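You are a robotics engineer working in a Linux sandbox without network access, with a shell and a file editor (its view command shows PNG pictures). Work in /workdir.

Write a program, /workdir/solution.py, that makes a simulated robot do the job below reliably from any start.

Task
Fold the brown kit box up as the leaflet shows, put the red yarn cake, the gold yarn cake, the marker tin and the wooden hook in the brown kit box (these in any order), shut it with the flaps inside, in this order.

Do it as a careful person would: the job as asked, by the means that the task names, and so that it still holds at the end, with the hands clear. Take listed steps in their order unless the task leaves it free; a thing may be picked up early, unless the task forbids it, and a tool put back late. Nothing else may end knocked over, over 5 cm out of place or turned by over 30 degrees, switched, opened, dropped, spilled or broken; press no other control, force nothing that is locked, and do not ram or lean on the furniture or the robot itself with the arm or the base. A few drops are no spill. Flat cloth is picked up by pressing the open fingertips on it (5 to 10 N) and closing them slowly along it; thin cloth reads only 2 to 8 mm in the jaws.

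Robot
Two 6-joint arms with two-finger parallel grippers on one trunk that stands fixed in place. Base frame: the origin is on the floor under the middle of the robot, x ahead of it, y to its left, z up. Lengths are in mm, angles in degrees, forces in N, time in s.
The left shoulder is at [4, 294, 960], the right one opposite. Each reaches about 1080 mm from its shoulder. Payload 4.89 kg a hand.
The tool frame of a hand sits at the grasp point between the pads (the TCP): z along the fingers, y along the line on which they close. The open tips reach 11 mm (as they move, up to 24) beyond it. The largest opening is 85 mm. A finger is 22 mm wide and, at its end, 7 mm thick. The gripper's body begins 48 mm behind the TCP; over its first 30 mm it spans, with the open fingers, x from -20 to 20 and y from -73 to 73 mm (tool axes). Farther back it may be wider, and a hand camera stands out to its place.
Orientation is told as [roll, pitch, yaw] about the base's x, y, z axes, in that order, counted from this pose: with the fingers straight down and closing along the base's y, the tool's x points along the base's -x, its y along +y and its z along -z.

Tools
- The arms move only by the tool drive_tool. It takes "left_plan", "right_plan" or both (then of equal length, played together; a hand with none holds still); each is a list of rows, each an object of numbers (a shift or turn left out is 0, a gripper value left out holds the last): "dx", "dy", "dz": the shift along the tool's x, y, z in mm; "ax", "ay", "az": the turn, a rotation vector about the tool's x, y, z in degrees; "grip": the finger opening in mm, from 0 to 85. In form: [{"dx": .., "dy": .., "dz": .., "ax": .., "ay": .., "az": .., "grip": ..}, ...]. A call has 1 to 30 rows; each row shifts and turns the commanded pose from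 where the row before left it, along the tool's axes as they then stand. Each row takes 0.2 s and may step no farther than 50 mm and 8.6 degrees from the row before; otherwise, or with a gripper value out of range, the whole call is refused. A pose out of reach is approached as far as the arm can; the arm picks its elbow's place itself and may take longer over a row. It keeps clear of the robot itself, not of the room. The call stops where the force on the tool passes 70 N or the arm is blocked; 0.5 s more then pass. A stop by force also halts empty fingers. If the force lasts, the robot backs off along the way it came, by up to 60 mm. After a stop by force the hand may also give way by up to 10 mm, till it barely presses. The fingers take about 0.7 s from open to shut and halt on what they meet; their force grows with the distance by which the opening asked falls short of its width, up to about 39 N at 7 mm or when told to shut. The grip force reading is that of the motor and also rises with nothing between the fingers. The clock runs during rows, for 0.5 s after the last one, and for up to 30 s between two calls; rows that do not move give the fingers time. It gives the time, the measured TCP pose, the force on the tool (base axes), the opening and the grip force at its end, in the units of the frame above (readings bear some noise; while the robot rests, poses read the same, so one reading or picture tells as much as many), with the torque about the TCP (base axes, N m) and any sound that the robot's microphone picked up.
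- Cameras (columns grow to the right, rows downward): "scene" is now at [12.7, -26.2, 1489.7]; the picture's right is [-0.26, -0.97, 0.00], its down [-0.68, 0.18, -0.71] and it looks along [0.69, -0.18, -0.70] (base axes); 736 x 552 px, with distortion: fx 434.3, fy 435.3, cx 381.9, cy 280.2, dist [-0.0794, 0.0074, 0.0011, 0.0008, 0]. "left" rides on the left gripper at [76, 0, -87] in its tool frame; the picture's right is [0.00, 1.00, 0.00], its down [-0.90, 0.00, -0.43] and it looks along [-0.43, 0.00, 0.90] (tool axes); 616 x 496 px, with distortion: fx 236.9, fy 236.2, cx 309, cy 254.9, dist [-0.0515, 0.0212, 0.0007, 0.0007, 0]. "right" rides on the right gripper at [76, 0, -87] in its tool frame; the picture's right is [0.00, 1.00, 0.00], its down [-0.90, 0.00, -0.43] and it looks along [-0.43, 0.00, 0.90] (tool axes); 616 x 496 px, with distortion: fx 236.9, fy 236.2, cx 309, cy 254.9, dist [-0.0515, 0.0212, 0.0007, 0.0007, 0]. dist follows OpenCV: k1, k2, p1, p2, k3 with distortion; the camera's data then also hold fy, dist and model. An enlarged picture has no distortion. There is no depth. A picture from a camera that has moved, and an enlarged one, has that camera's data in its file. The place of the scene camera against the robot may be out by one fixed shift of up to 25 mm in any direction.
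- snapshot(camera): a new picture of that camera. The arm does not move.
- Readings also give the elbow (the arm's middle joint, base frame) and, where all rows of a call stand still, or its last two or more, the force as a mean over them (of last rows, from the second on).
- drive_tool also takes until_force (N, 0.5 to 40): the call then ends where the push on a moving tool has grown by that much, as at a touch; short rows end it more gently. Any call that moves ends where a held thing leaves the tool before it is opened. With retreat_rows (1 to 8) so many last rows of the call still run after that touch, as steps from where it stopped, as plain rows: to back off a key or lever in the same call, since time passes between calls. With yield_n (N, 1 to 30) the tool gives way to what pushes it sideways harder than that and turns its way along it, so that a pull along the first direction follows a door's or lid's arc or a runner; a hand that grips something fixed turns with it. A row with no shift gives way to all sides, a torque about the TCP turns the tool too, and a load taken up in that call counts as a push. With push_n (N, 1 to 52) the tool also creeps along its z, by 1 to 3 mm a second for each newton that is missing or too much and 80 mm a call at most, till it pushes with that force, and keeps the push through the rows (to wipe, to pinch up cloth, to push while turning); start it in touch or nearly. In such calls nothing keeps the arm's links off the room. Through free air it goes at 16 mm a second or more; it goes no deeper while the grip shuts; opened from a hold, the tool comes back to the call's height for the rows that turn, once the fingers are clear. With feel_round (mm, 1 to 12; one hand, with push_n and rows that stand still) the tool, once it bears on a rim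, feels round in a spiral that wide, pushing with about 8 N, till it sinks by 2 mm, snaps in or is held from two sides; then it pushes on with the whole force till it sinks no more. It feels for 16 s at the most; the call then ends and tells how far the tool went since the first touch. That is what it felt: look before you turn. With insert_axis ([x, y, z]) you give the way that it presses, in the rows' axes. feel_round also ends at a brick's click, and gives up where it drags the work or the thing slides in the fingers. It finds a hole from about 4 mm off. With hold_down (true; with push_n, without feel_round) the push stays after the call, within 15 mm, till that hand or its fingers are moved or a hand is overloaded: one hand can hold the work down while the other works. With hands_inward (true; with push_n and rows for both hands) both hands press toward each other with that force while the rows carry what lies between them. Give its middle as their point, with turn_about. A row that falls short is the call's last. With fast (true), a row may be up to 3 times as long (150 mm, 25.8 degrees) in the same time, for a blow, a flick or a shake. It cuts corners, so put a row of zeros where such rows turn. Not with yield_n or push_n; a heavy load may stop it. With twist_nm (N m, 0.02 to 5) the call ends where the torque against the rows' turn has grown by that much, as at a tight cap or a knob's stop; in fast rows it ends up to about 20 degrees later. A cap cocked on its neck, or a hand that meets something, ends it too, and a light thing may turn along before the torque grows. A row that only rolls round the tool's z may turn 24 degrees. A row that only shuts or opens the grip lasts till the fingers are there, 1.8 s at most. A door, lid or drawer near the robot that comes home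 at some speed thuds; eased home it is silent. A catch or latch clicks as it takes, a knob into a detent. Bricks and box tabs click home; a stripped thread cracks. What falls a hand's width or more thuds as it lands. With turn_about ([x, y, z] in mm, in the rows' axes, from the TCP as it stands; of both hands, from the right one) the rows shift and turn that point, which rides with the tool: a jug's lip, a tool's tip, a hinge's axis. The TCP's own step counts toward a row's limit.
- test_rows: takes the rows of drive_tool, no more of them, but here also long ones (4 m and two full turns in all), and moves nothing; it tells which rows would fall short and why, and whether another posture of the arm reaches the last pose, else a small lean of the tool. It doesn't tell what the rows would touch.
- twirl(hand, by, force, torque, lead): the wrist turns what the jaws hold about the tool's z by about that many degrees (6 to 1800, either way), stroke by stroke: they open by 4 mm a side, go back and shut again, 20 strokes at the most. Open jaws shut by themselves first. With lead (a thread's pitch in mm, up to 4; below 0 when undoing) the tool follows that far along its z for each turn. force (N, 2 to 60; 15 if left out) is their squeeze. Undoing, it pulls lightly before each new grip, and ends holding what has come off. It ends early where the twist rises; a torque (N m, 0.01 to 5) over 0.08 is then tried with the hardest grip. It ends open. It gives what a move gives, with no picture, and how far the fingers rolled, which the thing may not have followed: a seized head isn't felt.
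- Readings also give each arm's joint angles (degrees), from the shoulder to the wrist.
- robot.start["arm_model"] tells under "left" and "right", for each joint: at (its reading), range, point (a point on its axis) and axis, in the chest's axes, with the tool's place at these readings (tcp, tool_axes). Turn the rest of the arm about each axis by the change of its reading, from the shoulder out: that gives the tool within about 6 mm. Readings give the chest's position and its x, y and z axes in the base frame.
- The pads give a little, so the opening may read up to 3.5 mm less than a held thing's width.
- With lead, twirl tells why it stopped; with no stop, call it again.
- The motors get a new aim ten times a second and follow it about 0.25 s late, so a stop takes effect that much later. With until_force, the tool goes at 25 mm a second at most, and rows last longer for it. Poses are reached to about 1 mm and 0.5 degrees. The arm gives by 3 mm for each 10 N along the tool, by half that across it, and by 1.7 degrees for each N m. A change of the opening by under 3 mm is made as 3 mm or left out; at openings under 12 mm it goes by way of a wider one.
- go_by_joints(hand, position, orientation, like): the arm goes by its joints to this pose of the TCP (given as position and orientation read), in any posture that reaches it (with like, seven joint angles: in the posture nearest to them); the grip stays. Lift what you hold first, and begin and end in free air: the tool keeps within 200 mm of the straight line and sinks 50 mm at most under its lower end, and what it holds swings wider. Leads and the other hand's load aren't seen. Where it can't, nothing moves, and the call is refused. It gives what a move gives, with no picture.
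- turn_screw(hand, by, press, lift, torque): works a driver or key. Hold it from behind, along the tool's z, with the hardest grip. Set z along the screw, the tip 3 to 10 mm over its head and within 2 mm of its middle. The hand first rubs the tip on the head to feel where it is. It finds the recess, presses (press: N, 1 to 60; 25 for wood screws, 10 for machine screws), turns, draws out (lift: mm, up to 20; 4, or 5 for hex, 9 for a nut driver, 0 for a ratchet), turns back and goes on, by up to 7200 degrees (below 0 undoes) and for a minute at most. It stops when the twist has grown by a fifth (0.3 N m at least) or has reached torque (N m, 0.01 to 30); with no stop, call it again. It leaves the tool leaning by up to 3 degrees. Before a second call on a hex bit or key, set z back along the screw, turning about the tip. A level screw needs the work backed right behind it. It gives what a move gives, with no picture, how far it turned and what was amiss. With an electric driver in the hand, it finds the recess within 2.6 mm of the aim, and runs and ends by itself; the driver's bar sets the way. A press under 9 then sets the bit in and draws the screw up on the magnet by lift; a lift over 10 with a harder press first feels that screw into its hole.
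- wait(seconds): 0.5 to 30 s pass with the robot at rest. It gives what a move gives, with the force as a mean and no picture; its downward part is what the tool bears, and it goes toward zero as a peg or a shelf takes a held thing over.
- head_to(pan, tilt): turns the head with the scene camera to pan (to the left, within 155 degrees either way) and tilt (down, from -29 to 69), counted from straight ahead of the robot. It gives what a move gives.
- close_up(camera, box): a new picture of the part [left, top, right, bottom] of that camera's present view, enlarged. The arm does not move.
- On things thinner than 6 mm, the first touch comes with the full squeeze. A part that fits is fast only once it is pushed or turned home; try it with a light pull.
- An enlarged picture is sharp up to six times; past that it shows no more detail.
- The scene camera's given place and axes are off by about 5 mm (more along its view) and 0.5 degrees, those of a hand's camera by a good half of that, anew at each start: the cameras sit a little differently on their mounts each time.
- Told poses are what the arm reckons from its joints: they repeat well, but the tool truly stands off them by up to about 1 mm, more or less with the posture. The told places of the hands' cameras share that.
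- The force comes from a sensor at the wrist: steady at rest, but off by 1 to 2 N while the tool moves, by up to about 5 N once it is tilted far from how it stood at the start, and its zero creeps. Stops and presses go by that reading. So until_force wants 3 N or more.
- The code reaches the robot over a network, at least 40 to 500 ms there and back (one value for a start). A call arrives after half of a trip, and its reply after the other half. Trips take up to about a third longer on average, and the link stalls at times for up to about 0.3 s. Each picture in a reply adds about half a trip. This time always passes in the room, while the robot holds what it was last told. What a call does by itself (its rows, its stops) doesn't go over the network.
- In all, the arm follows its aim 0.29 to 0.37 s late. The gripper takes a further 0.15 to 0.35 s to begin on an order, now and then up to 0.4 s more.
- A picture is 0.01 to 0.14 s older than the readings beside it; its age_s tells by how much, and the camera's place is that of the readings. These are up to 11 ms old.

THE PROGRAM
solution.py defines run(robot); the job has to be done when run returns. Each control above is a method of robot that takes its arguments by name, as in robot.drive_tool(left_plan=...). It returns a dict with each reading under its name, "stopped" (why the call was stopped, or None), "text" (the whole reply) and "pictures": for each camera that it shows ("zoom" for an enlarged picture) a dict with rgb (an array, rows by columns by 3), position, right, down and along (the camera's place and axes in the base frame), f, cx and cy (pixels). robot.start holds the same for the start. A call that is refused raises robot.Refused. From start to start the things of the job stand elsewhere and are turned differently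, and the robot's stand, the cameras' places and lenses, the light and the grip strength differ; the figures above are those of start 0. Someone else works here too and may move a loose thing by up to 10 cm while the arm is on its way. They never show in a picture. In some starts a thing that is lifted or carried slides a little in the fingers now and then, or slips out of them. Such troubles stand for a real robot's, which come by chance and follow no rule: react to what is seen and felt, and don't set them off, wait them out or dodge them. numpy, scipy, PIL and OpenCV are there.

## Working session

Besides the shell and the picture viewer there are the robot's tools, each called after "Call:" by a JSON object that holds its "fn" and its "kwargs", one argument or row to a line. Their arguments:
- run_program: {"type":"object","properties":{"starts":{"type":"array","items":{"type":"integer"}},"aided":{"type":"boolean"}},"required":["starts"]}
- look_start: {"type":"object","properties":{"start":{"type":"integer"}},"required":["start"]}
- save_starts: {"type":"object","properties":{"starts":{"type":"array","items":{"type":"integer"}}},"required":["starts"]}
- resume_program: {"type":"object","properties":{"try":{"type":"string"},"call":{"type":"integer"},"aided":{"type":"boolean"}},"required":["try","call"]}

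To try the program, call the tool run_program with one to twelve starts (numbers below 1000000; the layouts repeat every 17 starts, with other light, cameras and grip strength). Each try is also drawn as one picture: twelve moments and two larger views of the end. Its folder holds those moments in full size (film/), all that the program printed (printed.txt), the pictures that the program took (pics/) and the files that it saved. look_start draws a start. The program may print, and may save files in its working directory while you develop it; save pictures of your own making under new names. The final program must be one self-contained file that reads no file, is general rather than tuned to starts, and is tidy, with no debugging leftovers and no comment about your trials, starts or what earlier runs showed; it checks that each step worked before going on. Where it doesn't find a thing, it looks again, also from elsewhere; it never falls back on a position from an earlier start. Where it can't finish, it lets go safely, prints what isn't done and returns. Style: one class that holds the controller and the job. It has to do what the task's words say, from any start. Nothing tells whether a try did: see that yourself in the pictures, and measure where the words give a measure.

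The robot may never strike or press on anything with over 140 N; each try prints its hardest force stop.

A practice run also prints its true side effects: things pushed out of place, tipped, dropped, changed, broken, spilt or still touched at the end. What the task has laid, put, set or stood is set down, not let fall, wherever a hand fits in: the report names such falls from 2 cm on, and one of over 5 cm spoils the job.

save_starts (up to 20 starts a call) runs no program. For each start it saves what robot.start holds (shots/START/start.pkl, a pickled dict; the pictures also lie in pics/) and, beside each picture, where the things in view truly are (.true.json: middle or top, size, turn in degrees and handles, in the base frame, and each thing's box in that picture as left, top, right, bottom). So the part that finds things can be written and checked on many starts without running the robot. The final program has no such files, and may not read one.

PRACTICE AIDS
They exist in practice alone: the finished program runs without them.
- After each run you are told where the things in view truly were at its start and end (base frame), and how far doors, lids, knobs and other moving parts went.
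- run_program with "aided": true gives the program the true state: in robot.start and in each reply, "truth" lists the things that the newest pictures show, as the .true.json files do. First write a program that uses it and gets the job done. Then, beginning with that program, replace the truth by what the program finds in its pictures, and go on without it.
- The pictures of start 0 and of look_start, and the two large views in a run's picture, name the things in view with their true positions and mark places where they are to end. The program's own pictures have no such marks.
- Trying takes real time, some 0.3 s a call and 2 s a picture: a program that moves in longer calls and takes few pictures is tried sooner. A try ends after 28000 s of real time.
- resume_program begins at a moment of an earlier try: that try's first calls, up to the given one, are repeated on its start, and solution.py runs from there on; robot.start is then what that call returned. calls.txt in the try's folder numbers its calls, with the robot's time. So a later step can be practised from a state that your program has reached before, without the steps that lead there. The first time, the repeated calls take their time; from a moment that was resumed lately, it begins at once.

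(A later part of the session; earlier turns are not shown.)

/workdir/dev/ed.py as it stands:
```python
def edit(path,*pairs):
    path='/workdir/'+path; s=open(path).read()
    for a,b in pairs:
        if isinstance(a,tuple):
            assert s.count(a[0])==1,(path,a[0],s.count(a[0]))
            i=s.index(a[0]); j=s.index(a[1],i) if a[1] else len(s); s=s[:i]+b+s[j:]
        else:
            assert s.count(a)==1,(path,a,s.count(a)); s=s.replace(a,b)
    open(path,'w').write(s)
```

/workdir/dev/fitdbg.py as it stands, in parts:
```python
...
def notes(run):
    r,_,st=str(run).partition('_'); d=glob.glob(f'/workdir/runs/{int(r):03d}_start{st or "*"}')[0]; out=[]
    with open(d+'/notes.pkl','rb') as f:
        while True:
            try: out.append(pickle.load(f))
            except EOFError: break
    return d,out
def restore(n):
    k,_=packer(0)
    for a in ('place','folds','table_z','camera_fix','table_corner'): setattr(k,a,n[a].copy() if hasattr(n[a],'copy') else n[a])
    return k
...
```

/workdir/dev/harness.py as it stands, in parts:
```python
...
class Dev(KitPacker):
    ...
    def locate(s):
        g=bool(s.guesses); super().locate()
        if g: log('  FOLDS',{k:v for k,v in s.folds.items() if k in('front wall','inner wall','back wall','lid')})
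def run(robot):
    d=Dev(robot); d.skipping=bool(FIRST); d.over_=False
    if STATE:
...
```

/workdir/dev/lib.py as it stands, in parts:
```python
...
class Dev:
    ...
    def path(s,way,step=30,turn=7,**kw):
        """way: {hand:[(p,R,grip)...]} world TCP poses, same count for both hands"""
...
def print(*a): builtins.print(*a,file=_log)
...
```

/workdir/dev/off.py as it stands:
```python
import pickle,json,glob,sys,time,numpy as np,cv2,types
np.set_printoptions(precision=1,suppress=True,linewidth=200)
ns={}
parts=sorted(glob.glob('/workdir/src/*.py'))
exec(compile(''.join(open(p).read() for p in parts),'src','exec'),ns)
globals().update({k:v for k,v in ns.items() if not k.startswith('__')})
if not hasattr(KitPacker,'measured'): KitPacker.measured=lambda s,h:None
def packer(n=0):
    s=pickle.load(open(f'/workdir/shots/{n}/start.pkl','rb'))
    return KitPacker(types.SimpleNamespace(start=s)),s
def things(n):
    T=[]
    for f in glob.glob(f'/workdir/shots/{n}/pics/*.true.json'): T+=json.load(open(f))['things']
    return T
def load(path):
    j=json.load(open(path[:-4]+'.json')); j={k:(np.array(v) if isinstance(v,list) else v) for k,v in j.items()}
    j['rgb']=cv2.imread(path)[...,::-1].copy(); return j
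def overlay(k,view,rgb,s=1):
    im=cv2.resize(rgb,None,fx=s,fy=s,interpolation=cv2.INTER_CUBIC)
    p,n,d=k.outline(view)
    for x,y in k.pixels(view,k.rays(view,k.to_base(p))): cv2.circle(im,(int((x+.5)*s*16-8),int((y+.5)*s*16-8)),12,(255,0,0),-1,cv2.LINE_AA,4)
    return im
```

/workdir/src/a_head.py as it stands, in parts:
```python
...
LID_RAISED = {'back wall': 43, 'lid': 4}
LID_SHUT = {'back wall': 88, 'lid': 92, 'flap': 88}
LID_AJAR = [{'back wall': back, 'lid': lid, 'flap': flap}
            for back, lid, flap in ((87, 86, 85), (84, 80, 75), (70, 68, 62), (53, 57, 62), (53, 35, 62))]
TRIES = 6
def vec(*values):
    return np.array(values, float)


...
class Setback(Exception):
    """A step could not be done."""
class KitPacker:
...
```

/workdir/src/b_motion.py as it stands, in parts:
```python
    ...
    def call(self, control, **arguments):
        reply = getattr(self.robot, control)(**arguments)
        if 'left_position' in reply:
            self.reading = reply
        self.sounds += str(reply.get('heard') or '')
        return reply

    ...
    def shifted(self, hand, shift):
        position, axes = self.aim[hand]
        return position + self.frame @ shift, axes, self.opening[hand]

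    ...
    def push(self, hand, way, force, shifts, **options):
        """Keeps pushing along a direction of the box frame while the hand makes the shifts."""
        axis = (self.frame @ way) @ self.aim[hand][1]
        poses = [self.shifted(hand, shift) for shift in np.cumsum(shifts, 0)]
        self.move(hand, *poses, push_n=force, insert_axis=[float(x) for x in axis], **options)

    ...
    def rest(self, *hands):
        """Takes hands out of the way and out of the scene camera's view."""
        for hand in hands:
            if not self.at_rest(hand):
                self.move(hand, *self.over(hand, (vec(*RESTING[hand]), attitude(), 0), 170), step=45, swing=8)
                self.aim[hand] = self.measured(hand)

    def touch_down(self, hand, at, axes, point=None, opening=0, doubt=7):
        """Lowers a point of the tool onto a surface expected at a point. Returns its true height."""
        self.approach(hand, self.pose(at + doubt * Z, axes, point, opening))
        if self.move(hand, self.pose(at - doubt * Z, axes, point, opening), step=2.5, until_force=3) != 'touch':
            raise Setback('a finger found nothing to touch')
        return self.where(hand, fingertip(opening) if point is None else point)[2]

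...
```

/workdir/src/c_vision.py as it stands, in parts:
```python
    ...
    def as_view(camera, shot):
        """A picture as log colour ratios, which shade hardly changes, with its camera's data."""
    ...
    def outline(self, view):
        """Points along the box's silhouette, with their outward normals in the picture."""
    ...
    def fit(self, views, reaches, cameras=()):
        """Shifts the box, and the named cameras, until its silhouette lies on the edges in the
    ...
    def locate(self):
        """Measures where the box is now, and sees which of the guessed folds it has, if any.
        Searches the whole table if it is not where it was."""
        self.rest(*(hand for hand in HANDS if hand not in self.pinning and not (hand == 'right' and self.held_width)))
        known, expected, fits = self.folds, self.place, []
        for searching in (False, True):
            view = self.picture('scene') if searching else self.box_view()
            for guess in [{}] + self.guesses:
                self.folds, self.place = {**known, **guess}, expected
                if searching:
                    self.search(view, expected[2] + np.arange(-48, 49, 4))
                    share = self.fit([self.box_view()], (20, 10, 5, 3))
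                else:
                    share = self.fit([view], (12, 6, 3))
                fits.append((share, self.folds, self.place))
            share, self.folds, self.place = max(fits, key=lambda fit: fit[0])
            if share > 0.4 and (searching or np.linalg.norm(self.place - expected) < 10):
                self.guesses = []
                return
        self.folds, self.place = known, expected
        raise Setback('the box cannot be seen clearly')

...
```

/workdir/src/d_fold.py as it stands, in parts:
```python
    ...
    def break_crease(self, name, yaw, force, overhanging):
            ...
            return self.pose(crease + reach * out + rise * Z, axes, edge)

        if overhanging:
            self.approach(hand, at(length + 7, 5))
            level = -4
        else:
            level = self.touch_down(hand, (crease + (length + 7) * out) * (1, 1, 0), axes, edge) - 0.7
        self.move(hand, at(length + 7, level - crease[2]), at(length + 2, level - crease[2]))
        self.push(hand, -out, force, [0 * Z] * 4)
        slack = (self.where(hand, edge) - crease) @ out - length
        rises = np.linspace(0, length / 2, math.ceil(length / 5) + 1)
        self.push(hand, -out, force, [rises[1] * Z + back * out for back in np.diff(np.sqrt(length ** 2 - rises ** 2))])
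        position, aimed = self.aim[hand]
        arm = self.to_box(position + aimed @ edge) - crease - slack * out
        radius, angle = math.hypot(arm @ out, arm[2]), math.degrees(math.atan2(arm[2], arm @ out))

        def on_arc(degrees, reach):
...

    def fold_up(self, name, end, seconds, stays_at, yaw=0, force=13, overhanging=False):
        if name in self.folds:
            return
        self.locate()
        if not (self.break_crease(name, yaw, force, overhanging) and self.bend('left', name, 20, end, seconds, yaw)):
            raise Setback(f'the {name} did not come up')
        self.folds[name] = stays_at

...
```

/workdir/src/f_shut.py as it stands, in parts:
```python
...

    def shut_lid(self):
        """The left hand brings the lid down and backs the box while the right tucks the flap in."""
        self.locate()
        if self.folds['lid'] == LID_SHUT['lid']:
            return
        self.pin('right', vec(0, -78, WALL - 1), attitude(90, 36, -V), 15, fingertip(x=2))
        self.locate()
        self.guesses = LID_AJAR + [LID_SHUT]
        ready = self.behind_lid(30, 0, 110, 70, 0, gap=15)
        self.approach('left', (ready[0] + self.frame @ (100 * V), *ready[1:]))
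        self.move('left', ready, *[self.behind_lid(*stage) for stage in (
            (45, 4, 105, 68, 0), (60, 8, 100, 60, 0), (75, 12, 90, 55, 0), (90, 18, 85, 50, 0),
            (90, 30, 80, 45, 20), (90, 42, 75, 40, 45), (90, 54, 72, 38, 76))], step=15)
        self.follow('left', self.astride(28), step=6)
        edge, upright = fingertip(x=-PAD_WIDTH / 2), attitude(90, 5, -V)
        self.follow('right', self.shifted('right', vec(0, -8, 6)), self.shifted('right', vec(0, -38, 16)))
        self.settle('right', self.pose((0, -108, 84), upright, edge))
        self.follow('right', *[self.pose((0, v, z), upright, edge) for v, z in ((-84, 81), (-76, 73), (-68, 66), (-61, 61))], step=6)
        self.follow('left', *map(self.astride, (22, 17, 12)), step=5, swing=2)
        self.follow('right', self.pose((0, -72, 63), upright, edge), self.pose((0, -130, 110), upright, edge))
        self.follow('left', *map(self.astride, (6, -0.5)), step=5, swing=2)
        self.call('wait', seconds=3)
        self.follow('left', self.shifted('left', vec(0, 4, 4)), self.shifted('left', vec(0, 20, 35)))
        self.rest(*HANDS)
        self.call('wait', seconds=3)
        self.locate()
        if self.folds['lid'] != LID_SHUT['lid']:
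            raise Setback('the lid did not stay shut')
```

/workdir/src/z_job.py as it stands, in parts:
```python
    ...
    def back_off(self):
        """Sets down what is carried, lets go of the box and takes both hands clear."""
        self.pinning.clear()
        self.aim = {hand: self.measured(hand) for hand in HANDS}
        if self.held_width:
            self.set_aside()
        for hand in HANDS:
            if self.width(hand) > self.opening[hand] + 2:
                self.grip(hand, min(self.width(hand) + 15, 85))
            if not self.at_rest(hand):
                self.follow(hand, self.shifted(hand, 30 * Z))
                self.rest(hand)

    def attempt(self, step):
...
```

```bash
cd /workdir; python3 - <<'EOF'
import sys; sys.path.insert(0,'dev')
from ed import edit
edit('src/d_fold.py',("yaw=0, force=13, overhanging=False","yaw=0, force=15, overhanging=False"),("self.push(hand, -out, force, [0 * Z] * 4)","self.push(hand, -out, force, [0 * Z] * 5)"))
EOF
cat > dev/x6.py <<'EOF'
# injected aborts: (method, nth call of it, 'after')
def inject(name,counts):
    f=getattr(KitPacker,name); n=[0]
    def g(s,*a,**k):
        r=f(s,*a,**k); n[0]+=1
        if n[0] in counts: raise Setback(f'test abort after {name} {n[0]}')
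        return r
    setattr(Dev,name,g)
EOF
cat dev/x6.py > dev/x7.py; cat >> dev/x7.py <<'EOF'
_f=KitPacker.follow; _n=[0]
def follow(s,*a,**k):
    _f(s,*a,**k)
    if _sys._getframe(1).f_code.co_name=='shut_lid':
        _n[0]+=1
        if _n[0] in (1,4): raise Setback('test abort')
Dev.follow=follow
EOF
./mk 63_22 shut_lid --extra x7.py
```

```text
063_start22 call 407
```

Call:
{"fn": "resume_program", "kwargs": {
  "try": "063_start22",
  "call": 407,
  "aided": true
}}

```text
start 22: the program ran to its end; ended at 841 s after 27 calls; force stops 0; side effects: none; picture: runs/064_start22/film.png
truly, at the start (base frame, mm): brown kit box middle [712.0, -63.0, 741.0], turned -29.0 degrees; yarn cake middle [938.0, -337.0, 756.0], turned 137.0 degrees; brown kit box inside top [713.0, -62.0, 743.0], turned -29.0 degrees; yarn cake middle [637.0, -393.0, 756.0], turned 40.0 degrees; marker tin middle [921.0, -228.0, 749.0], turned -149.0 degrees; wooden hook middle [754.0, -343.0, 748.0], turned -19.0 degrees; crown band middle [686.0, -645.0, 774.0], turned -90.0 degrees; brown kit box left back ear middle [655.0, 85.0, 741.0], turned to 0.0 degrees (shut 90.0, open 0.0); brown kit box left side middle [606.0, -3.0, 741.0], turned to 0.0 degrees (shut 90.0, open 0.0); tall spike middle [837.0, -603.0, 780.0], turned 180.0 degrees; brown kit box left front ear middle [556.0, -93.0, 741.0], turned to -0.0 degrees (shut 90.0, open 0.0); brown kit box left lid wing middle [714.0, 168.0, 741.0], turned to 0.0 degrees (shut 90.0, open 0.0); tall spike middle [837.0, -655.0, 780.0], turned 180.0 degrees; tall spike middle [889.0, -603.0, 780.0], turned 180.0 degrees; brown kit box back wall middle [762.0, 26.0, 741.0], turned to -0.0 degrees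 (shut 90.0, open 0.0); brown kit box inner wall middle [634.0, -202.0, 741.0], turned to -0.0 degrees (shut 90.0, open 0.0)
truly, at the end (base frame, mm): brown kit box middle [630.0, 180.0, 741.0], turned 15.0 degrees; yarn cake middle [578.0, 158.0, 759.0], turned 152.0 degrees; brown kit box inside top [629.0, 181.0, 743.0], turned 15.0 degrees; yarn cake middle [688.0, 189.0, 759.0], turned 56.0 degrees; marker tin middle [631.0, 172.0, 752.0], turned -136.0 degrees; wooden hook middle [615.0, 224.0, 751.0], turned 15.0 degrees; brown kit box lid flap middle [589.0, 327.0, 925.0], turned to 61.3 degrees (shut 90.0, open 0.0); brown kit box left lid wing middle [511.0, 275.0, 853.0], turned to 98.0 degrees (shut 90.0, open 0.0); brown kit box lid middle [592.0, 315.0, 843.0], turned to 26.5 degrees (shut 90.0, open 0.0); brown kit box right lid wing middle [683.0, 322.0, 853.0], turned to 98.6 degrees (shut 90.0, open 0.0); brown kit box left back ear middle [545.0, 231.0, 767.0], turned to 91.6 degrees (shut 90.0, open 0.0); brown kit box back wall middle [604.0, 272.0, 759.0], turned to 42.3 degrees (shut 90.0, open 0.0); brown kit box right back ear middle [676.0, 268.0, 767.0], turned to 90.0 degrees (shut 90.0, open 0.0); brown kit box left side middle [536.0, 154.0, 767.0], turned to 89.8 degrees (shut 90.0, open 0.0); crown band middle [686.0, -645.0, 774.0], turned -90.0 degrees
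truly, parts that move: brown kit box left back ear turns from 90 (shut) to 0 (open) degrees: 0 at the start, -14.9 to 163.9 on the way, 91.6 at the end; brown kit box left side turns from 90 (shut) to 0 (open) degrees: 0 at the start, -0.1 to 141.8 on the way, 89.8 at the end; brown kit box left front ear turns from 90 (shut) to 0 (open) degrees: -0 at the start, -14.9 to 162.1 on the way, 89.6 at the end; brown kit box left lid wing turns from 90 (shut) to 0 (open) degrees: 0 at the start, 0 to 171.3 on the way, 98 at the end; brown kit box back wall turns from 90 (shut) to 0 (open) degrees: -0 at the start, -0.4 to 90.5 on the way, 42.3 at the end; brown kit box inner wall turns from 90 (shut) to 0 (open) degrees: -0 at the start, -0 to 108.7 on the way, 85.7 at the end; brown kit box right front ear turns from 90 (shut) to 0 (open) degrees: -0 at the start, -12.8 to 161.4 on the way, 89.6 at the end; brown kit box wall top turns from 90 (shut) to 0 (open) degrees: -0 at the start, -0.1 to 98.8 on the way, 93.5 at the end
shut_lid setback: test abort
The box is folded, packed and shut.
```

```bash
cd /workdir; ./pr | cut -c1-170 | tail -42
```

```text
411 approach<touch_down R[0.7 -77.9 93.8] F[-1. 1.7 -0.5]
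412 settle<approach R[1.1 -78.3 59.3] F[0. 2.1 -0.3]
413 settle<approach R[0.4 -77. 61.3] F[-0.1 2.1 -0.2]
414 touch_down<pin R[0.6 -77.2 52.8] F[-0.6 1.7 -0.1] STOP touch
415 push<pin R[0.8 -77.2 52.4] F[-1.3 0.2 14.5]
416 picture<close_up close_up
 FIT 0.81 place[668.1 160. 0.1] moved[-0. 0.2 0.] err[-0.9 0. 0.1]
417 approach<shut_lid L[-0.4 322. 106.4] F[0.5 -1.4 1.4]
418 settle<approach L[-0.4 322.3 53.5] F[0.6 -1.1 1.3]
419 settle<approach L[-0.3 322.3 53.7] F[0.5 -1.1 1.5]
420 shut_lid<attempt L[-0.5 49.2 73.5] F[0.1 -0.1 2.7] g76 LID=53 FW=90 BW=90
421 shut_lid<attempt L[-0.4 48.5 63.5] F[-1. -1.3 2.7] g76 LID=61
SETBACK test abort
422 back_off<attempt L[-1. 48.1 92.] F[-0.7 -0.6 0.4] g76 LID=46
423 rest<back_off L[-269.8 318.1 235.2] F[-0.5 -0.1 1.] cake[-90. -2. 19.]y152 cake[20. 29. 19.]y56 tin[-37. 12. 12.]y-136 hook[-53. 64. 11.]y15 LS=90 BW=42
424 back_off<attempt R[-0.6 -76.6 59.3] F[-1.2 1.6 -1.]
425 rest<back_off R[-341.3 -716.8 221.3] F[-0.2 0.4 0.4] LID=26
426 picture<close_up close_up
 FIT 0.06 place[665.6 154.4 -3.6] moved[-2.6 -5.6 -3.7] err[35.6 -25.6 -18.6]
 FIT 0.21 place[673.7 182.7 15.1] moved[5.6 22.6 15.] err[43.7 2.7 0.1]
 FIT 0.20 place[674.4 181.2 15.9] moved[6.3 21.1 15.8] err[44.4 1.2 0.9]
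 FIT 0.09 place[675.2 171.9 8.7] moved[7.1 11.8 8.6] err[45.2 -8.1 -6.3]
 FIT 0.15 place[672.4 188.1 15.7] moved[4.3 28.1 15.6] err[42.4 8.1 0.7]
 FIT 0.13 place[673.1 185.6 15.8] moved[5. 25.6 15.7] err[43.1 5.6 0.8]
 FIT 0.13 place[674.8 178.2 11.8] moved[6.7 18.1 11.7] err[44.8 -1.8 -3.2]
427 picture<locate snapshot
428 picture<close_up close_up
 FIT 0.56 place[628.6 178.9 15.7] moved[-6.4 -1.1 3.6] err[-1.4 -1.1 0.7]
429 picture<close_up close_up
 FIT 0.57 place[628.5 178.9 15.7] moved[-1.5 -1.1 3.6] err[-1.5 -1.1 0.7]
430 picture<close_up close_up
 FIT 0.21 place[611.8 220.9 -38.] moved[-3.2 -4.1 5.9] err[-18.2 40.9 -53.]
431 picture<close_up close_up
 FIT 0.11 place[598.5 214. -45.7] moved[-6.5 -1. 2.2] err[-31.5 34. -60.7]
432 picture<close_up close_up
 FIT 0.49 place[628.6 178.8 15.7] moved[-1.4 -6.2 -0.4] err[-1.4 -1.2 0.7]
433 picture<close_up close_up
 FIT 0.32 place[603.8 215. 51.6] moved[-11.2 -5. 3.5] err[-26.2 35. 36.6]
434 picture<close_up close_up
 FIT 0.69 place[628.6 178.8 15.7] moved[-1.4 -6.2 -0.4] err[-1.4 -1.2 0.7]
 FOLDS {'front wall': 90, 'inner wall': 90, 'back wall': 88, 'lid': 92}
== end call 434 t=837 LS=90 LF=90 LB=92 RS=89 RF=91 RB=90 IW=85 WT=94 FW=90 FL=61 LW=98 RW=99 LID=26 BW=42
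```

```bash
cd /workdir; cat dev/fitdbg.py | head -20; cat > dev/shutdbg.py <<'EOF'
import sys; sys.path.insert(0,'/workdir/dev')
from fitdbg import *
for run in sys.argv[1:]:
    d,N=notes(run); n=[n for n in N if n['kind']=='fit'][-1]; k=restore(n); cam,shot=n['shots'][0]; v=k.as_view(cam,shot); o=''; P=k.place.copy(); base=dict(k.folds)
    for g in [dict(LID_RAISED,flap=62)]+LID_AJAR+[LID_SHUT]:
        k.place=P.copy(); k.folds={**base,**g}; q=k.fit([v],(12,6,3)); c=len(k.outline(v)[0]); o+=f" {q:.2f}/{q*c:.0f}"
    print(run,o)
EOF
python3 dev/shutdbg.py 64_22 63_{18,19,20,21,22,23,24,25} 60_{11,12,13,14,16,17} 56_{9,10,15} 49_{6,7,8}
```

```text
"""fitdbg run idx... : draws the edges found for the idx-th FIT notes"""
import sys; sys.path.insert(0,'/workdir/dev')
from off import *
def notes(run):
    r,_,st=str(run).partition('_'); d=glob.glob(f'/workdir/runs/{int(r):03d}_start{st or "*"}')[0]; out=[]
    with open(d+'/notes.pkl','rb') as f:
        while True:
            try: out.append(pickle.load(f))
            except EOFError: break
    return d,out
def restore(n):
    k,_=packer(0)
    for a in ('place','folds','table_z','camera_fix','table_corner'): setattr(k,a,n[a].copy() if hasattr(n[a],'copy') else n[a])
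    return k
def picof(d,n):
    fs=sorted(glob.glob(d+'/pics/*_zoom.png')+glob.glob(d+'/pics/*_scene.png'))
    return fs
if __name__=='__main__':
    d,N=notes(sys.argv[1])
    for i,n in enumerate(N): print(i,n['n'],n['who'],round(n['share'],2))
64_22  0.56/161 0.57/108 0.49/94 0.38/98 0.49/121 0.51/143 0.69/130
63_18  0.45/129 0.88/167 0.65/128 0.38/100 0.48/122 0.46/129 0.99/186
63_19  0.51/164 0.89/199 0.73/171 0.45/135 0.54/157 0.52/164 0.98/215
63_20  0.45/130 0.88/168 0.55/108 0.38/101 0.49/123 0.40/130 0.99/187
63_21  0.46/131 0.87/166 0.50/95 0.38/99 0.47/117 0.46/129 0.99/187
63_22  0.46/130 0.88/167 0.59/115 0.47/102 0.50/126 0.40/130 1.00/188
63_23  0.45/130 0.87/166 0.53/102 0.39/101 0.48/122 0.46/130 0.99/186
63_24  0.52/167 0.89/203 0.62/145 0.46/139 0.55/160 0.52/167 1.00/225
63_25  0.45/130 0.88/167 0.53/102 0.38/101 0.48/121 0.46/130 1.00/188
60_11  0.49/148 0.88/183 0.69/152 0.42/119 0.52/142 0.43/148 1.00/200
60_12  0.51/166 0.89/202 0.61/142 0.46/137 0.54/159 0.46/166 1.00/224
60_13  0.40/116 0.86/164 0.50/95 0.37/97 0.46/115 0.41/116 0.96/181
60_14  0.45/130 0.87/166 0.60/116 0.38/101 0.49/124 0.40/130 0.99/187
60_16  0.45/130 0.88/168 0.57/110 0.39/101 0.49/124 0.40/130 1.00/188
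60_17  0.45/130 0.88/167 0.51/99 0.38/100 0.48/121 0.46/130 0.99/186
56_9  0.45/128 0.88/167 0.62/121 0.47/102 0.50/127 0.40/128 0.98/186
56_10  0.46/130 0.88/168 0.61/119 0.47/103 0.50/126 0.40/130 1.00/189
56_15  0.45/129 0.86/163 0.58/113 0.38/101 0.48/123 0.40/129 0.99/186
49_6  0.45/130 0.87/166 0.54/104 0.39/101 0.48/121 0.46/130 0.99/187
49_7  0.52/167 0.89/202 0.62/145 0.46/138 0.55/160 0.46/167 1.00/225
49_8  0.52/168 0.90/204 0.58/133 0.46/137 0.54/157 0.52/167 0.99/223
```

```bash
cd /workdir; python3 - <<'EOF'
import sys; sys.path.insert(0,'dev')
from ed import edit
edit('src/c_vision.py',
("""        Searches the whole table if it is not where it was.\"\"\"""","""        Searches the whole table if it is not where it was. Returns the share of the fit.\"\"\""""),
("""                self.guesses = []
                return
""","""                self.guesses = []
                return share
"""))
edit('src/f_shut.py',
("    def shut_lid(self):",'''    def is_shut(self):
        """An open box shows much of a shut one's silhouette too, so nearly all of that has to agree."""
        self.guesses = [LID_RAISED, *LID_AJAR, LID_SHUT]
        return self.locate() > 0.85 and self.folds['lid'] == LID_SHUT['lid']

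    def shut_lid(self):'''),
("""        self.locate()
        if self.folds['lid'] == LID_SHUT['lid']:
            return
""","""        if self.is_shut():
            return
"""),
("        self.guesses = LID_AJAR + [LID_SHUT]\n",""),
(("        self.follow('left', self.shifted('left', vec(0, 4, 4))","            raise Setback('the lid did not stay shut')"),
"""        self.withdraw('left')
        self.rest('right')
        self.call('wait', seconds=3)
        if not self.is_shut():
"""))
edit('src/z_job.py',("""                self.follow(hand, self.shifted(hand, 30 * Z))
                self.rest(hand)
""","""                self.withdraw(hand)
"""))
edit('src/b_motion.py',("    def touch_down(",'''    def withdraw(self, hand):
        """Takes a hand off the box and to rest. The left one keeps behind the lid, which may spring open."""
        behind_lid = hand == 'left' and 'back wall' in self.folds
        shifts = (vec(0, 4, 4), vec(0, 20, 35), vec(0, 170, 70)) if behind_lid else (30 * Z,)
        self.follow(hand, *[self.shifted(hand, shift) for shift in shifts])
        self.rest(hand)

    def touch_down('''))
EOF
sed -i 's/in (1,4)/in (1,4,9)/' dev/x7.py; ./mk 63_22 shut_lid --extra x7.py
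```

```text
063_start22 call 407
```

Call:
{"fn": "resume_program", "kwargs": {
  "try": "063_start22",
  "call": 407,
  "aided": true
}}

```text
start 22: the program ran to its end; ended at 802 s after 3 calls; force stops 0; side effects: none; picture: runs/065_start22/film.png
truly, at the start (base frame, mm): brown kit box middle [712.0, -63.0, 741.0], turned -29.0 degrees; yarn cake middle [938.0, -337.0, 756.0], turned 137.0 degrees; brown kit box inside top [713.0, -62.0, 743.0], turned -29.0 degrees; yarn cake middle [637.0, -393.0, 756.0], turned 40.0 degrees; marker tin middle [921.0, -228.0, 749.0], turned -149.0 degrees; wooden hook middle [754.0, -343.0, 748.0], turned -19.0 degrees; crown band middle [686.0, -645.0, 774.0], turned -90.0 degrees; brown kit box left back ear middle [655.0, 85.0, 741.0], turned to 0.0 degrees (shut 90.0, open 0.0); brown kit box left side middle [606.0, -3.0, 741.0], turned to 0.0 degrees (shut 90.0, open 0.0); tall spike middle [837.0, -603.0, 780.0], turned 180.0 degrees; brown kit box left front ear middle [556.0, -93.0, 741.0], turned to -0.0 degrees (shut 90.0, open 0.0); brown kit box left lid wing middle [714.0, 168.0, 741.0], turned to 0.0 degrees (shut 90.0, open 0.0); tall spike middle [837.0, -655.0, 780.0], turned 180.0 degrees; tall spike middle [889.0, -603.0, 780.0], turned 180.0 degrees; brown kit box back wall middle [762.0, 26.0, 741.0], turned to -0.0 degrees (shut 90.0, open 0.0); brown kit box inner wall middle [634.0, -202.0, 741.0], turned to -0.0 degrees (shut 90.0, open 0.0)
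truly, at the end (base frame, mm): brown kit box middle [669.0, 160.0, 741.0], turned -1.0 degrees; yarn cake middle [613.0, 154.0, 759.0], turned 136.0 degrees; brown kit box inside top [669.0, 161.0, 743.0], turned -1.0 degrees; yarn cake middle [726.0, 154.0, 759.0], turned 40.0 degrees; marker tin middle [667.0, 154.0, 752.0], turned -152.0 degrees; wooden hook middle [666.0, 207.0, 751.0], turned 0.0 degrees; brown kit box left lid wing middle [581.0, 312.0, 844.0], turned to 98.1 degrees (shut 90.0, open 0.0); brown kit box lid flap middle [671.0, 364.0, 901.0], turned to 60.4 degrees (shut 90.0, open 0.0); brown kit box lid middle [671.0, 323.0, 828.0], turned to 5.8 degrees (shut 90.0, open 0.0); brown kit box left back ear middle [602.0, 233.0, 767.0], turned to 91.7 degrees (shut 90.0, open 0.0); brown kit box back wall middle [670.0, 256.0, 759.0], turned to 41.7 degrees (shut 90.0, open 0.0); brown kit box right lid wing middle [760.0, 310.0, 844.0], turned to 98.7 degrees (shut 90.0, open 0.0); brown kit box left side middle [573.0, 161.0, 767.0], turned to 89.7 degrees (shut 90.0, open 0.0); crown band middle [686.0, -645.0, 774.0], turned -90.0 degrees
truly, parts that move: brown kit box left back ear turns from 90 (shut) to 0 (open) degrees: 0 at the start, 0 to 91.7 on the way, 91.7 at the end; brown kit box left side turns from 90 (shut) to 0 (open) degrees: 0 at the start, 0 to 89.7 on the way, 89.7 at the end; brown kit box left front ear turns from 90 (shut) to 0 (open) degrees: -0 at the start, -0 to 89.6 on the way, 89.6 at the end; brown kit box left lid wing turns from 90 (shut) to 0 (open) degrees: 0 at the start, 0 to 98.1 on the way, 98.1 at the end; brown kit box back wall turns from 90 (shut) to 0 (open) degrees: -0 at the start, -0 to 41.7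 on the way, 41.7 at the end; brown kit box inner wall turns from 90 (shut) to 0 (open) degrees: -0 at the start, -0 to 85.2 on the way, 85.2 at the end; brown kit box wall top turns from 90 (shut) to 0 (open) degrees: 94 at the start, 94 to 94 on the way, 94 at the end; brown kit box front wall turns from 90 (shut) to 0 (open) degrees: 89.5 at the start, 89.5 to 89.5 on the way, 89.5 at the end
tion.py", line 1136, in shut_lid
    if self.is_shut():
       ~~~~~~~~~~~~^^
  File "solution.py", line 1132, in is_shut
    return self.locate() > 0.85 and self.folds['lid'] == LID_SHUT['lid']
           ^^^^^^^^^^^^^^^^^^^^
TypeError: '>' not supported between instances of 'NoneType' and 'float'
```

```bash
cd /workdir; ./pr | grep -v "picture\|approach\|touch_down" | awk '/FIT/{if($2>b){b=$2;l=$0};next} {if(l){print l; l="";b=0}; print}' | cut -c1-130
```

```text
runs/065_start22
== shut_lid call 408 t=796 LS=88 LF=90 LB=92 RS=89 RF=91 RB=90 IW=85 WT=94 FW=89 FL=61 LW=98 RW=99 LID=6 BW=42
409 rest<locate R[-337.5 -719.3 232.8] F[-0.3 0.8 0.3]
 FIT 0.86 place[668.1 159.9 0.1] moved[-0. 0.1 0.1] err[-0.9 -0.1 1.1]
 FOLDS {'front wall': 90, 'inner wall': 90, 'back wall': 43, 'lid': 4}
FAILED Traceback (most recent call last):
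 File "solution.py", line 1289, in run
 d.run(); d.mark('end')
 ~~~~~^^
 File "solution.py", line 1204, in run
 reason = self.attempt(step)
 File "solution.py", line 1274, in attempt
 r=super().attempt(wrap)
 File "solution.py", line 1193, in attempt
 step()
 ~~~~^^
 File "solution.py", line 1272, in wrap
 try: step()
 ~~~~^^
 File "solution.py", line 1136, in shut_lid
 if self.is_shut():
 ~~~~~~~~~~~~^^
 File "solution.py", line 1132, in is_shut
 return self.locate() > 0.85 and self.folds['lid'] == LID_SHUT['lid']
 ^^^^^^^^^^^^^^^^^^^^
TypeError: '>' not supported between instances of 'NoneType' and 'float'
```

```bash
cd /workdir; python3 - <<'EOF'
import sys; sys.path.insert(0,'dev')
from ed import edit
edit('dev/harness.py',("g=bool(s.guesses); super().locate()","g=bool(s.guesses); q=super().locate()"),("'back wall','lid')})\n","'back wall','lid')})\n        return q\n"))
EOF
cat > brief <<'EOF'
#!/bin/bash
cd /workdir; ./pr $1 | grep -v "picture\|approach\|touch_down\| wait " | awk '/FIT/{if($2>b){b=$2;l=$0};next} {if(l){print l; l="";b=0}; print}' | cut -c1-130
EOF
chmod +x brief; ./mk 63_22 shut_lid --extra x7.py
```

```text
063_start22 call 407
```

Call:
{"fn": "resume_program", "kwargs": {
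  "try": "063_start22",
  "call": 407,
  "aided": true
}}

```text
start 22: the program ran to its end; ended at 1009 s after 112 calls; force stops 0; side effects: none; picture: runs/066_start22/film.png
truly, at the start (base frame, mm): brown kit box middle [712.0, -63.0, 741.0], turned -29.0 degrees; yarn cake middle [938.0, -337.0, 756.0], turned 137.0 degrees; brown kit box inside top [713.0, -62.0, 743.0], turned -29.0 degrees; yarn cake middle [637.0, -393.0, 756.0], turned 40.0 degrees; marker tin middle [921.0, -228.0, 749.0], turned -149.0 degrees; wooden hook middle [754.0, -343.0, 748.0], turned -19.0 degrees; crown band middle [686.0, -645.0, 774.0], turned -90.0 degrees; brown kit box left back ear middle [655.0, 85.0, 741.0], turned to 0.0 degrees (shut 90.0, open 0.0); brown kit box left side middle [606.0, -3.0, 741.0], turned to 0.0 degrees (shut 90.0, open 0.0); tall spike middle [837.0, -603.0, 780.0], turned 180.0 degrees; brown kit box left front ear middle [556.0, -93.0, 741.0], turned to -0.0 degrees (shut 90.0, open 0.0); brown kit box left lid wing middle [714.0, 168.0, 741.0], turned to 0.0 degrees (shut 90.0, open 0.0); tall spike middle [837.0, -655.0, 780.0], turned 180.0 degrees; tall spike middle [889.0, -603.0, 780.0], turned 180.0 degrees; brown kit box back wall middle [762.0, 26.0, 741.0], turned to -0.0 degrees (shut 90.0, open 0.0); brown kit box inner wall middle [634.0, -202.0, 741.0], turned to -0.0 degrees (shut 90.0, open 0.0)
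truly, at the end (base frame, mm): brown kit box middle [670.0, 153.0, 741.0], turned -1.0 degrees; yarn cake middle [613.0, 147.0, 759.0], turned 136.0 degrees; brown kit box inside top [670.0, 154.0, 743.0], turned -1.0 degrees; yarn cake middle [727.0, 147.0, 759.0], turned 40.0 degrees; marker tin middle [668.0, 147.0, 752.0], turned -152.0 degrees; wooden hook middle [667.0, 201.0, 751.0], turned 0.0 degrees; brown kit box left back ear middle [602.0, 227.0, 767.0], turned to 89.4 degrees (shut 90.0, open 0.0); brown kit box left lid wing middle [580.0, 158.0, 772.0], turned to 97.7 degrees (shut 90.0, open 0.0); crown band middle [686.0, -645.0, 774.0], turned -90.0 degrees; brown kit box back wall middle [670.0, 230.0, 767.0], turned to 87.6 degrees (shut 90.0, open 0.0); brown kit box left side middle [573.0, 154.0, 767.0], turned to 89.6 degrees (shut 90.0, open 0.0)
truly, parts that move: brown kit box left back ear turns from 90 (shut) to 0 (open) degrees: 0 at the start, 0 to 91.7 on the way, 89.4 at the end; brown kit box left side turns from 90 (shut) to 0 (open) degrees: 0 at the start, 0 to 89.8 on the way, 89.6 at the end; brown kit box left front ear turns from 90 (shut) to 0 (open) degrees: -0 at the start, -0 to 90.4 on the way, 89.6 at the end; brown kit box left lid wing turns from 90 (shut) to 0 (open) degrees: 0 at the start, 0 to 98.1 on the way, 97.7 at the end; brown kit box back wall turns from 90 (shut) to 0 (open) degrees: -0 at the start, -0 to 90.5 on the way, 87.6 at the end; brown kit box inner wall turns from 90 (shut) to 0 (open) degrees: -0 at the start, -0 to 86 on the way, 86 at the end; brown kit box wall top turns from 90 (shut) to 0 (open) degrees: 94 at the start, 93.1 to 94 on the way, 93.1 at the end; brown kit box front wall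 turns from 90 (shut) to 0 (open) degrees: 89.5 at the start, 89.4 to 90.5 on the way, 89.5 at the end
shut_lid setback: test abort
shut_lid setback: test abort
shut_lid setback: test abort
The box is folded, packed and shut.
```

```bash
cd /workdir; ./brief
```

```text
runs/066_start22
== shut_lid call 408 t=796 LS=88 LF=90 LB=92 RS=89 RF=91 RB=90 IW=85 WT=94 FW=89 FL=61 LW=98 RW=99 LID=6 BW=42
409 rest<locate R[-337.2 -719.3 232.7] F[-0.3 1.1 0.]
 FIT 0.87 place[668.1 159.9 0.1] moved[-0. 0.1 0.] err[-0.9 -0.1 1.1]
 FOLDS {'front wall': 90, 'inner wall': 90, 'back wall': 43, 'lid': 4}
415 push<pin R[0.8 -76.1 53.] F[-1.1 0. 14.9]
 FIT 0.82 place[668.1 160.1 0.1] moved[-0. 0.2 0.] err[-0.9 0.1 0.1]
420 shut_lid<attempt L[-0.1 49.3 73.9] F[0.1 -0.4 2.4] g76 LID=53 FW=90 BW=90
421 shut_lid<attempt L[-0.9 48.4 64.2] F[-0.9 -1.2 3.1] g76 LID=61
SETBACK test abort
422 withdraw<back_off L[-0. 52.5 67.6] F[-0.8 -0.9 1.9] g76 LID=57
423 withdraw<back_off L[-0.4 68.2 98.1] F[-0.4 -0.3 0.3] g76 LID=42 BW=84
424 withdraw<back_off L[-0.3 217.5 133.9] F[-0.2 -1.1 0.2] g76 LID=28 LS=90
425 rest<withdraw L[-267.2 319.7 234.9] F[-0.7 0. 0.6] BW=47
426 withdraw<back_off R[-0.6 -76.1 73.8] F[-1.4 1.3 -0.8]
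427 rest<withdraw R[-342.8 -715.8 234.2] F[-0.9 1.2 0.4]
 FIT 0.69 place[668. 160.2 -0.3] moved[-0.1 0.1 -0.4] err[-1. -0.8 0.7]
 FOLDS {'front wall': 90, 'inner wall': 90, 'back wall': 88, 'lid': 92}
433 push<pin R[0.8 -76.9 51.9] F[1. 0.7 14.5]
 FIT 0.63 place[667.9 160.1 -0.3] moved[-0.1 -0.1 -0.] err[-1.1 -0.9 0.7]
438 shut_lid<attempt L[1.3 48.7 73.2] F[0.3 -0.7 2.6] g77 LID=54 BW=90
439 shut_lid<attempt L[1.3 48.2 62.9] F[-1.2 -0.7 2.5] g77 LID=62
440 shut_lid<attempt R[-0.4 -84.1 48.9] F[-1.3 2.1 -0.6]
441 shut_lid<attempt R[-0.5 -113.7 59.6] F[-0.5 2.4 -0.9]
442 settle<shut_lid R[-0.8 -117.6 81.2] F[-0.5 0.9 -0.2]
443 settle<shut_lid R[-0.6 -119.5 82.3] F[-0.8 1. 0.4]
444 shut_lid<attempt R[0. -95.4 79.4] F[-0.1 -0.2 0.1]
445 shut_lid<attempt R[0.2 -88. 71.9] F[-1.4 -1.4 0.4] FL=77
446 shut_lid<attempt R[0.1 -79.6 64.8] F[-0.4 -1.3 -0.6] FL=91
447 shut_lid<attempt R[-0.1 -72.5 60.2] F[0.8 -1.7 1.5] FL=101
SETBACK test abort
448 withdraw<back_off L[1.3 52.7 67.1] F[-0.4 -0.8 1.] g77 FL=92 BW=87
449 withdraw<back_off L[1.3 68.4 97.4] F[-0.3 -1. 0.1] g77 FL=85 BW=86
450 withdraw<back_off L[0.8 217.4 133.1] F[-0.1 -1.2 0.5] g77
451 rest<withdraw L[-270.1 316.4 237.1] F[-0.3 -0.3 0.6] BW=43 LID=32
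452 withdraw<back_off R[-0.4 -72.1 89.4] F[-0.4 0.8 -0.2]
453 rest<withdraw R[-335.4 -720.7 236.3] F[-1.5 0.7 -0.5] FL=61
 FIT 0.69 place[668.1 162.1 -0.3] moved[0.1 2. 0.] err[-0.9 -0.9 -0.3]
 FOLDS {'front wall': 90, 'inner wall': 90, 'back wall': 88, 'lid': 92}
459 push<pin R[0.3 -77. 52.] F[-0.8 0.4 15.1]
 FIT 0.63 place[667.8 162. -0.3] moved[-0.2 -0.1 -0.] err[-1.2 -1. -0.3]
464 shut_lid<attempt L[1. 49.2 73.7] F[0.5 -0.3 1.7] g77 LID=56 BW=89
465 shut_lid<attempt L[1. 48.2 64.3] F[-0.3 -1.6 2.4] g77 LID=61 BW=90
466 shut_lid<attempt R[-0.6 -84.5 49.1] F[-0.9 2.3 -0.9]
467 shut_lid<attempt R[-1.1 -114.6 59.4] F[-0.7 1.9 -1.3]
468 settle<shut_lid R[-1.3 -118. 81.] F[-0.5 0.8 -0.2]
469 settle<shut_lid R[-0.5 -119.1 82.8] F[-0.5 1.1 0.5]
470 shut_lid<attempt R[-0.5 -95.8 79.7] F[-0.9 -0.6 0.1]
471 shut_lid<attempt R[-0.2 -87.8 71.9] F[0.2 -2. 0.2] FL=77
472 shut_lid<attempt R[-0.2 -79.4 64.8] F[-1.8 -2. 0.3] FL=91
473 shut_lid<attempt R[-0.4 -72.8 59.8] F[-1.7 -1. -0.5] FL=101
474 shut_lid<attempt L[0.8 47.6 62.8] F[-0.6 1.4 5.8] g77 FL=104 LID=64
475 shut_lid<attempt L[1.5 45.6 59.3] F[-0.3 1.4 4.4] g77 FL=107 LID=70
476 shut_lid<attempt L[1.3 44.2 57.3] F[-0.3 1.4 5.3] g78 FL=103 LID=78 BW=88
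477 shut_lid<attempt R[-0.5 -83.4 62.1] F[-0.8 0.9 0.6] cake[-55. -11. 19.]y136 cake[59. -11. 19.]y40 tin[-1. -11. 12.]y-152 hook[
478 shut_lid<attempt R[-0.4 -141. 108.6] F[-1. 0.2 0.3]
SETBACK test abort
479 withdraw<back_off L[0.9 47.5 58.1] F[-0.4 -1.3 0.9] g76 LB=90 FL=93
480 withdraw<back_off L[1. 63.4 89.3] F[-0.5 -1. 0.1] g76
481 withdraw<back_off L[0.8 213.7 125.7] F[-0.5 -1. 0.4] g76
482 rest<withdraw L[-269.7 313.8 237.5] F[-0.5 -0.3 0.8]
483 withdraw<back_off R[-0.5 -141.1 139.2] F[-0.7 0.1 -0.4]
484 rest<withdraw R[-333.8 -723.7 237.8] F[-0.1 -0. 0.6]
 FIT 0.84 place[668.2 156.8 -0.5] moved[0.4 -5.2 -0.2] err[-0.8 -0.2 0.5]
 FOLDS {'front wall': 90, 'inner wall': 90, 'back wall': 87, 'lid': 86}
490 push<pin R[0.7 -76.7 52.5] F[0.3 0.5 13.8]
 FIT 0.77 place[668. 157.1 -0.2] moved[-0.2 0.3 0.3] err[-1. 0.1 0.8]
495 shut_lid<attempt L[-0.5 49.5 73.2] F[0.2 1.2 2.2] g76 FL=95 LID=78
496 shut_lid<attempt L[-0.6 48.6 63.3] F[0.2 1.2 3.5] g76 LID=73
497 shut_lid<attempt R[-1.9 -84.7 49.5] F[-0.7 1.9 -0.5] LID=66 FL=62
498 shut_lid<attempt R[-1.4 -114.6 60.4] F[-1.3 1.5 0.]
499 settle<shut_lid R[-1.7 -118.4 80.2] F[-0.7 0.7 -0.2]
500 settle<shut_lid R[0.3 -118.8 82.8] F[-0.7 0.7 0.]
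501 shut_lid<attempt R[0.5 -94.9 79.6] F[-0.7 -0.1 1.]
502 shut_lid<attempt R[0.4 -87.5 72.2] F[-0.4 -1. 0.4] FL=76
503 shut_lid<attempt R[0.3 -79.4 65.6] F[0.2 -1. 0.9] FL=89 LID=68 BW=86
504 shut_lid<attempt R[-0.1 -72.3 60.3] F[-0.3 -0.8 0.9] FL=99
505 shut_lid<attempt L[0.1 46.9 61.9] F[-0.3 2.2 4.6] g77 FL=102 LID=72
506 shut_lid<attempt L[0.4 45.5 58.5] F[-0.7 1.6 4.1] g77 FL=104 LID=76
507 shut_lid<attempt L[0.2 44.2 56.4] F[-0.7 2.4 4.7] g77 LID=80
508 shut_lid<attempt R[-0.1 -83. 61.9] F[-0.8 1.2 0.5] FL=93
509 shut_lid<attempt R[-0.3 -141.6 108.3] F[-1. 0.3 -0.2]
510 shut_lid<attempt L[-0.3 42.1 51.] F[-0. 0.7 2.6] g76 LID=87 FL=91
511 shut_lid<attempt L[-0.5 41.5 46.7] F[-1. -1. 2.8] g76 LID=93 BW=88 FL=87
513 withdraw<shut_lid L[0. 45.6 50.4] F[-0.6 -0.9 0.5] g76
514 withdraw<shut_lid L[-0.5 61.3 81.5] F[-0.7 -0.9 0.1] g76
515 withdraw<shut_lid L[0.5 211.6 116.2] F[-0.2 -0.4 0.6] g76
516 rest<withdraw L[-268.4 321.8 236.4] F[-0.5 -0.2 0.9]
517 rest<shut_lid R[-334.9 -717.5 234.5] F[-0.8 -0.3 0.5]
 FIT 0.99 place[668.6 152.3 -0.5] moved[0.6 -4.8 -0.2] err[-1.4 -0.7 0.5]
 FOLDS {'front wall': 90, 'inner wall': 90, 'back wall': 88, 'lid': 92}
== end call 519 t=1009 LS=90 LF=90 LB=90 RS=89 RF=91 RB=90 IW=85 WT=94 FW=90 FL=87 LW=98 RW=99 LID=93 BW=88
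```

```bash
cd /workdir; sed -i 's/(53, 35, 62)/(45, 30, 62)/' src/a_head.py; cat dev/x6.py > dev/x7.py; echo "inject('raise_front',[1]); inject('roll_front',[1]); inject('pinch_walls',[1])" >> dev/x7.py; ./mk 63_22 lock_front --last lock_front --extra x7.py
```

```text
063_start22 call 181
```

Call:
{"fn": "resume_program", "kwargs": {
  "try": "063_start22",
  "call": 181,
  "aided": true
}}

```text
start 22: the program ran to its end; ended at 890 s after 258 calls; force stops 0; side effects: none; picture: runs/067_start22/film.png
truly, at the start (base frame, mm): brown kit box middle [712.0, -63.0, 741.0], turned -29.0 degrees; yarn cake middle [938.0, -337.0, 756.0], turned 137.0 degrees; brown kit box inside top [713.0, -62.0, 743.0], turned -29.0 degrees; yarn cake middle [637.0, -393.0, 756.0], turned 40.0 degrees; marker tin middle [921.0, -228.0, 749.0], turned -149.0 degrees; wooden hook middle [754.0, -343.0, 748.0], turned -19.0 degrees; crown band middle [686.0, -645.0, 774.0], turned -90.0 degrees; brown kit box left back ear middle [655.0, 85.0, 741.0], turned to 0.0 degrees (shut 90.0, open 0.0); brown kit box left side middle [606.0, -3.0, 741.0], turned to 0.0 degrees (shut 90.0, open 0.0); tall spike middle [837.0, -603.0, 780.0], turned 180.0 degrees; brown kit box left front ear middle [556.0, -93.0, 741.0], turned to -0.0 degrees (shut 90.0, open 0.0); brown kit box left lid wing middle [714.0, 168.0, 741.0], turned to 0.0 degrees (shut 90.0, open 0.0); tall spike middle [837.0, -655.0, 780.0], turned 180.0 degrees; tall spike middle [889.0, -603.0, 780.0], turned 180.0 degrees; brown kit box back wall middle [762.0, 26.0, 741.0], turned to -0.0 degrees (shut 90.0, open 0.0); brown kit box inner wall middle [634.0, -202.0, 741.0], turned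 to -0.0 degrees (shut 90.0, open 0.0)
truly, at the end (base frame, mm): brown kit box middle [679.0, 189.0, 742.0], turned -6.0 degrees; yarn cake middle [938.0, -337.0, 756.0], turned 137.0 degrees; brown kit box inside top [679.0, 191.0, 743.0], turned -6.0 degrees; yarn cake middle [637.0, -393.0, 756.0], turned 40.0 degrees; marker tin middle [921.0, -228.0, 749.0], turned -149.0 degrees; wooden hook middle [754.0, -343.0, 748.0], turned -19.0 degrees; brown kit box left lid wing middle [590.0, 402.0, 742.0], turned to 0.9 degrees (shut 90.0, open 0.0); brown kit box left back ear middle [615.0, 269.0, 771.0], turned to 90.9 degrees (shut 90.0, open 0.0); brown kit box lid flap middle [711.0, 479.0, 742.0], turned to 0.5 degrees (shut 90.0, open 0.0); brown kit box left side middle [579.0, 200.0, 767.0], turned to 80.9 degrees (shut 90.0, open 0.0); brown kit box lid middle [701.0, 387.0, 742.0], turned to -0.2 degrees (shut 90.0, open 0.0); brown kit box back wall middle [690.0, 291.0, 742.0], turned to 0.2 degrees (shut 90.0, open 0.0); crown band middle [686.0, -645.0, 774.0], turned -90.0 degrees
truly, parts that move: brown kit box left back ear turns from 90 (shut) to 0 (open) degrees: 0 at the start, -14.9 to 163.9 on the way, 90.9 at the end; brown kit box left side turns from 90 (shut) to 0 (open) degrees: 0 at the start, -0.1 to 141.8 on the way, 80.9 at the end; brown kit box left front ear turns from 90 (shut) to 0 (open) degrees: -0 at the start, -14.9 to 162.1 on the way, 92.3 at the end; brown kit box left lid wing turns from 90 (shut) to 0 (open) degrees: 0 at the start, 0 to 1 on the way, 0.9 at the end; brown kit box back wall turns from 90 (shut) to 0 (open) degrees: -0 at the start, -1.4 to 0.2 on the way, 0.2 at the end; brown kit box inner wall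 turns from 90 (shut) to 0 (open) degrees: -0 at the start, -0 to 21.4 on the way, 8.9 at the end; brown kit box right front ear turns from 90 (shut) to 0 (open) degrees: -0 at the start, -12.8 to 161.4 on the way, 90.3 at the end; brown kit box wall top turns from 90 (shut) to 0 (open) degrees: -0 at the start, -0.1 to 67.6 on the way, 25 at the end
lock_front setback: test abort after raise_front 1
lock_front setback: test abort after roll_front 1
lock_front setback: test abort after pinch_walls 1
lock_front setback: the tabs did not go into their slots
lock_front setback: a finger found nothing to touch
lock_front setback: a finger found nothing to touch
Stopped, as a finger found nothing to touch. Not done: roll and lock the front wall; crease the flap and the wings; raise the back wall and the lid; put the wooden hook in; put the red yarn cake in; put the gold yarn cake in; put the marker tin in; shut the lid with the flaps inside.
```

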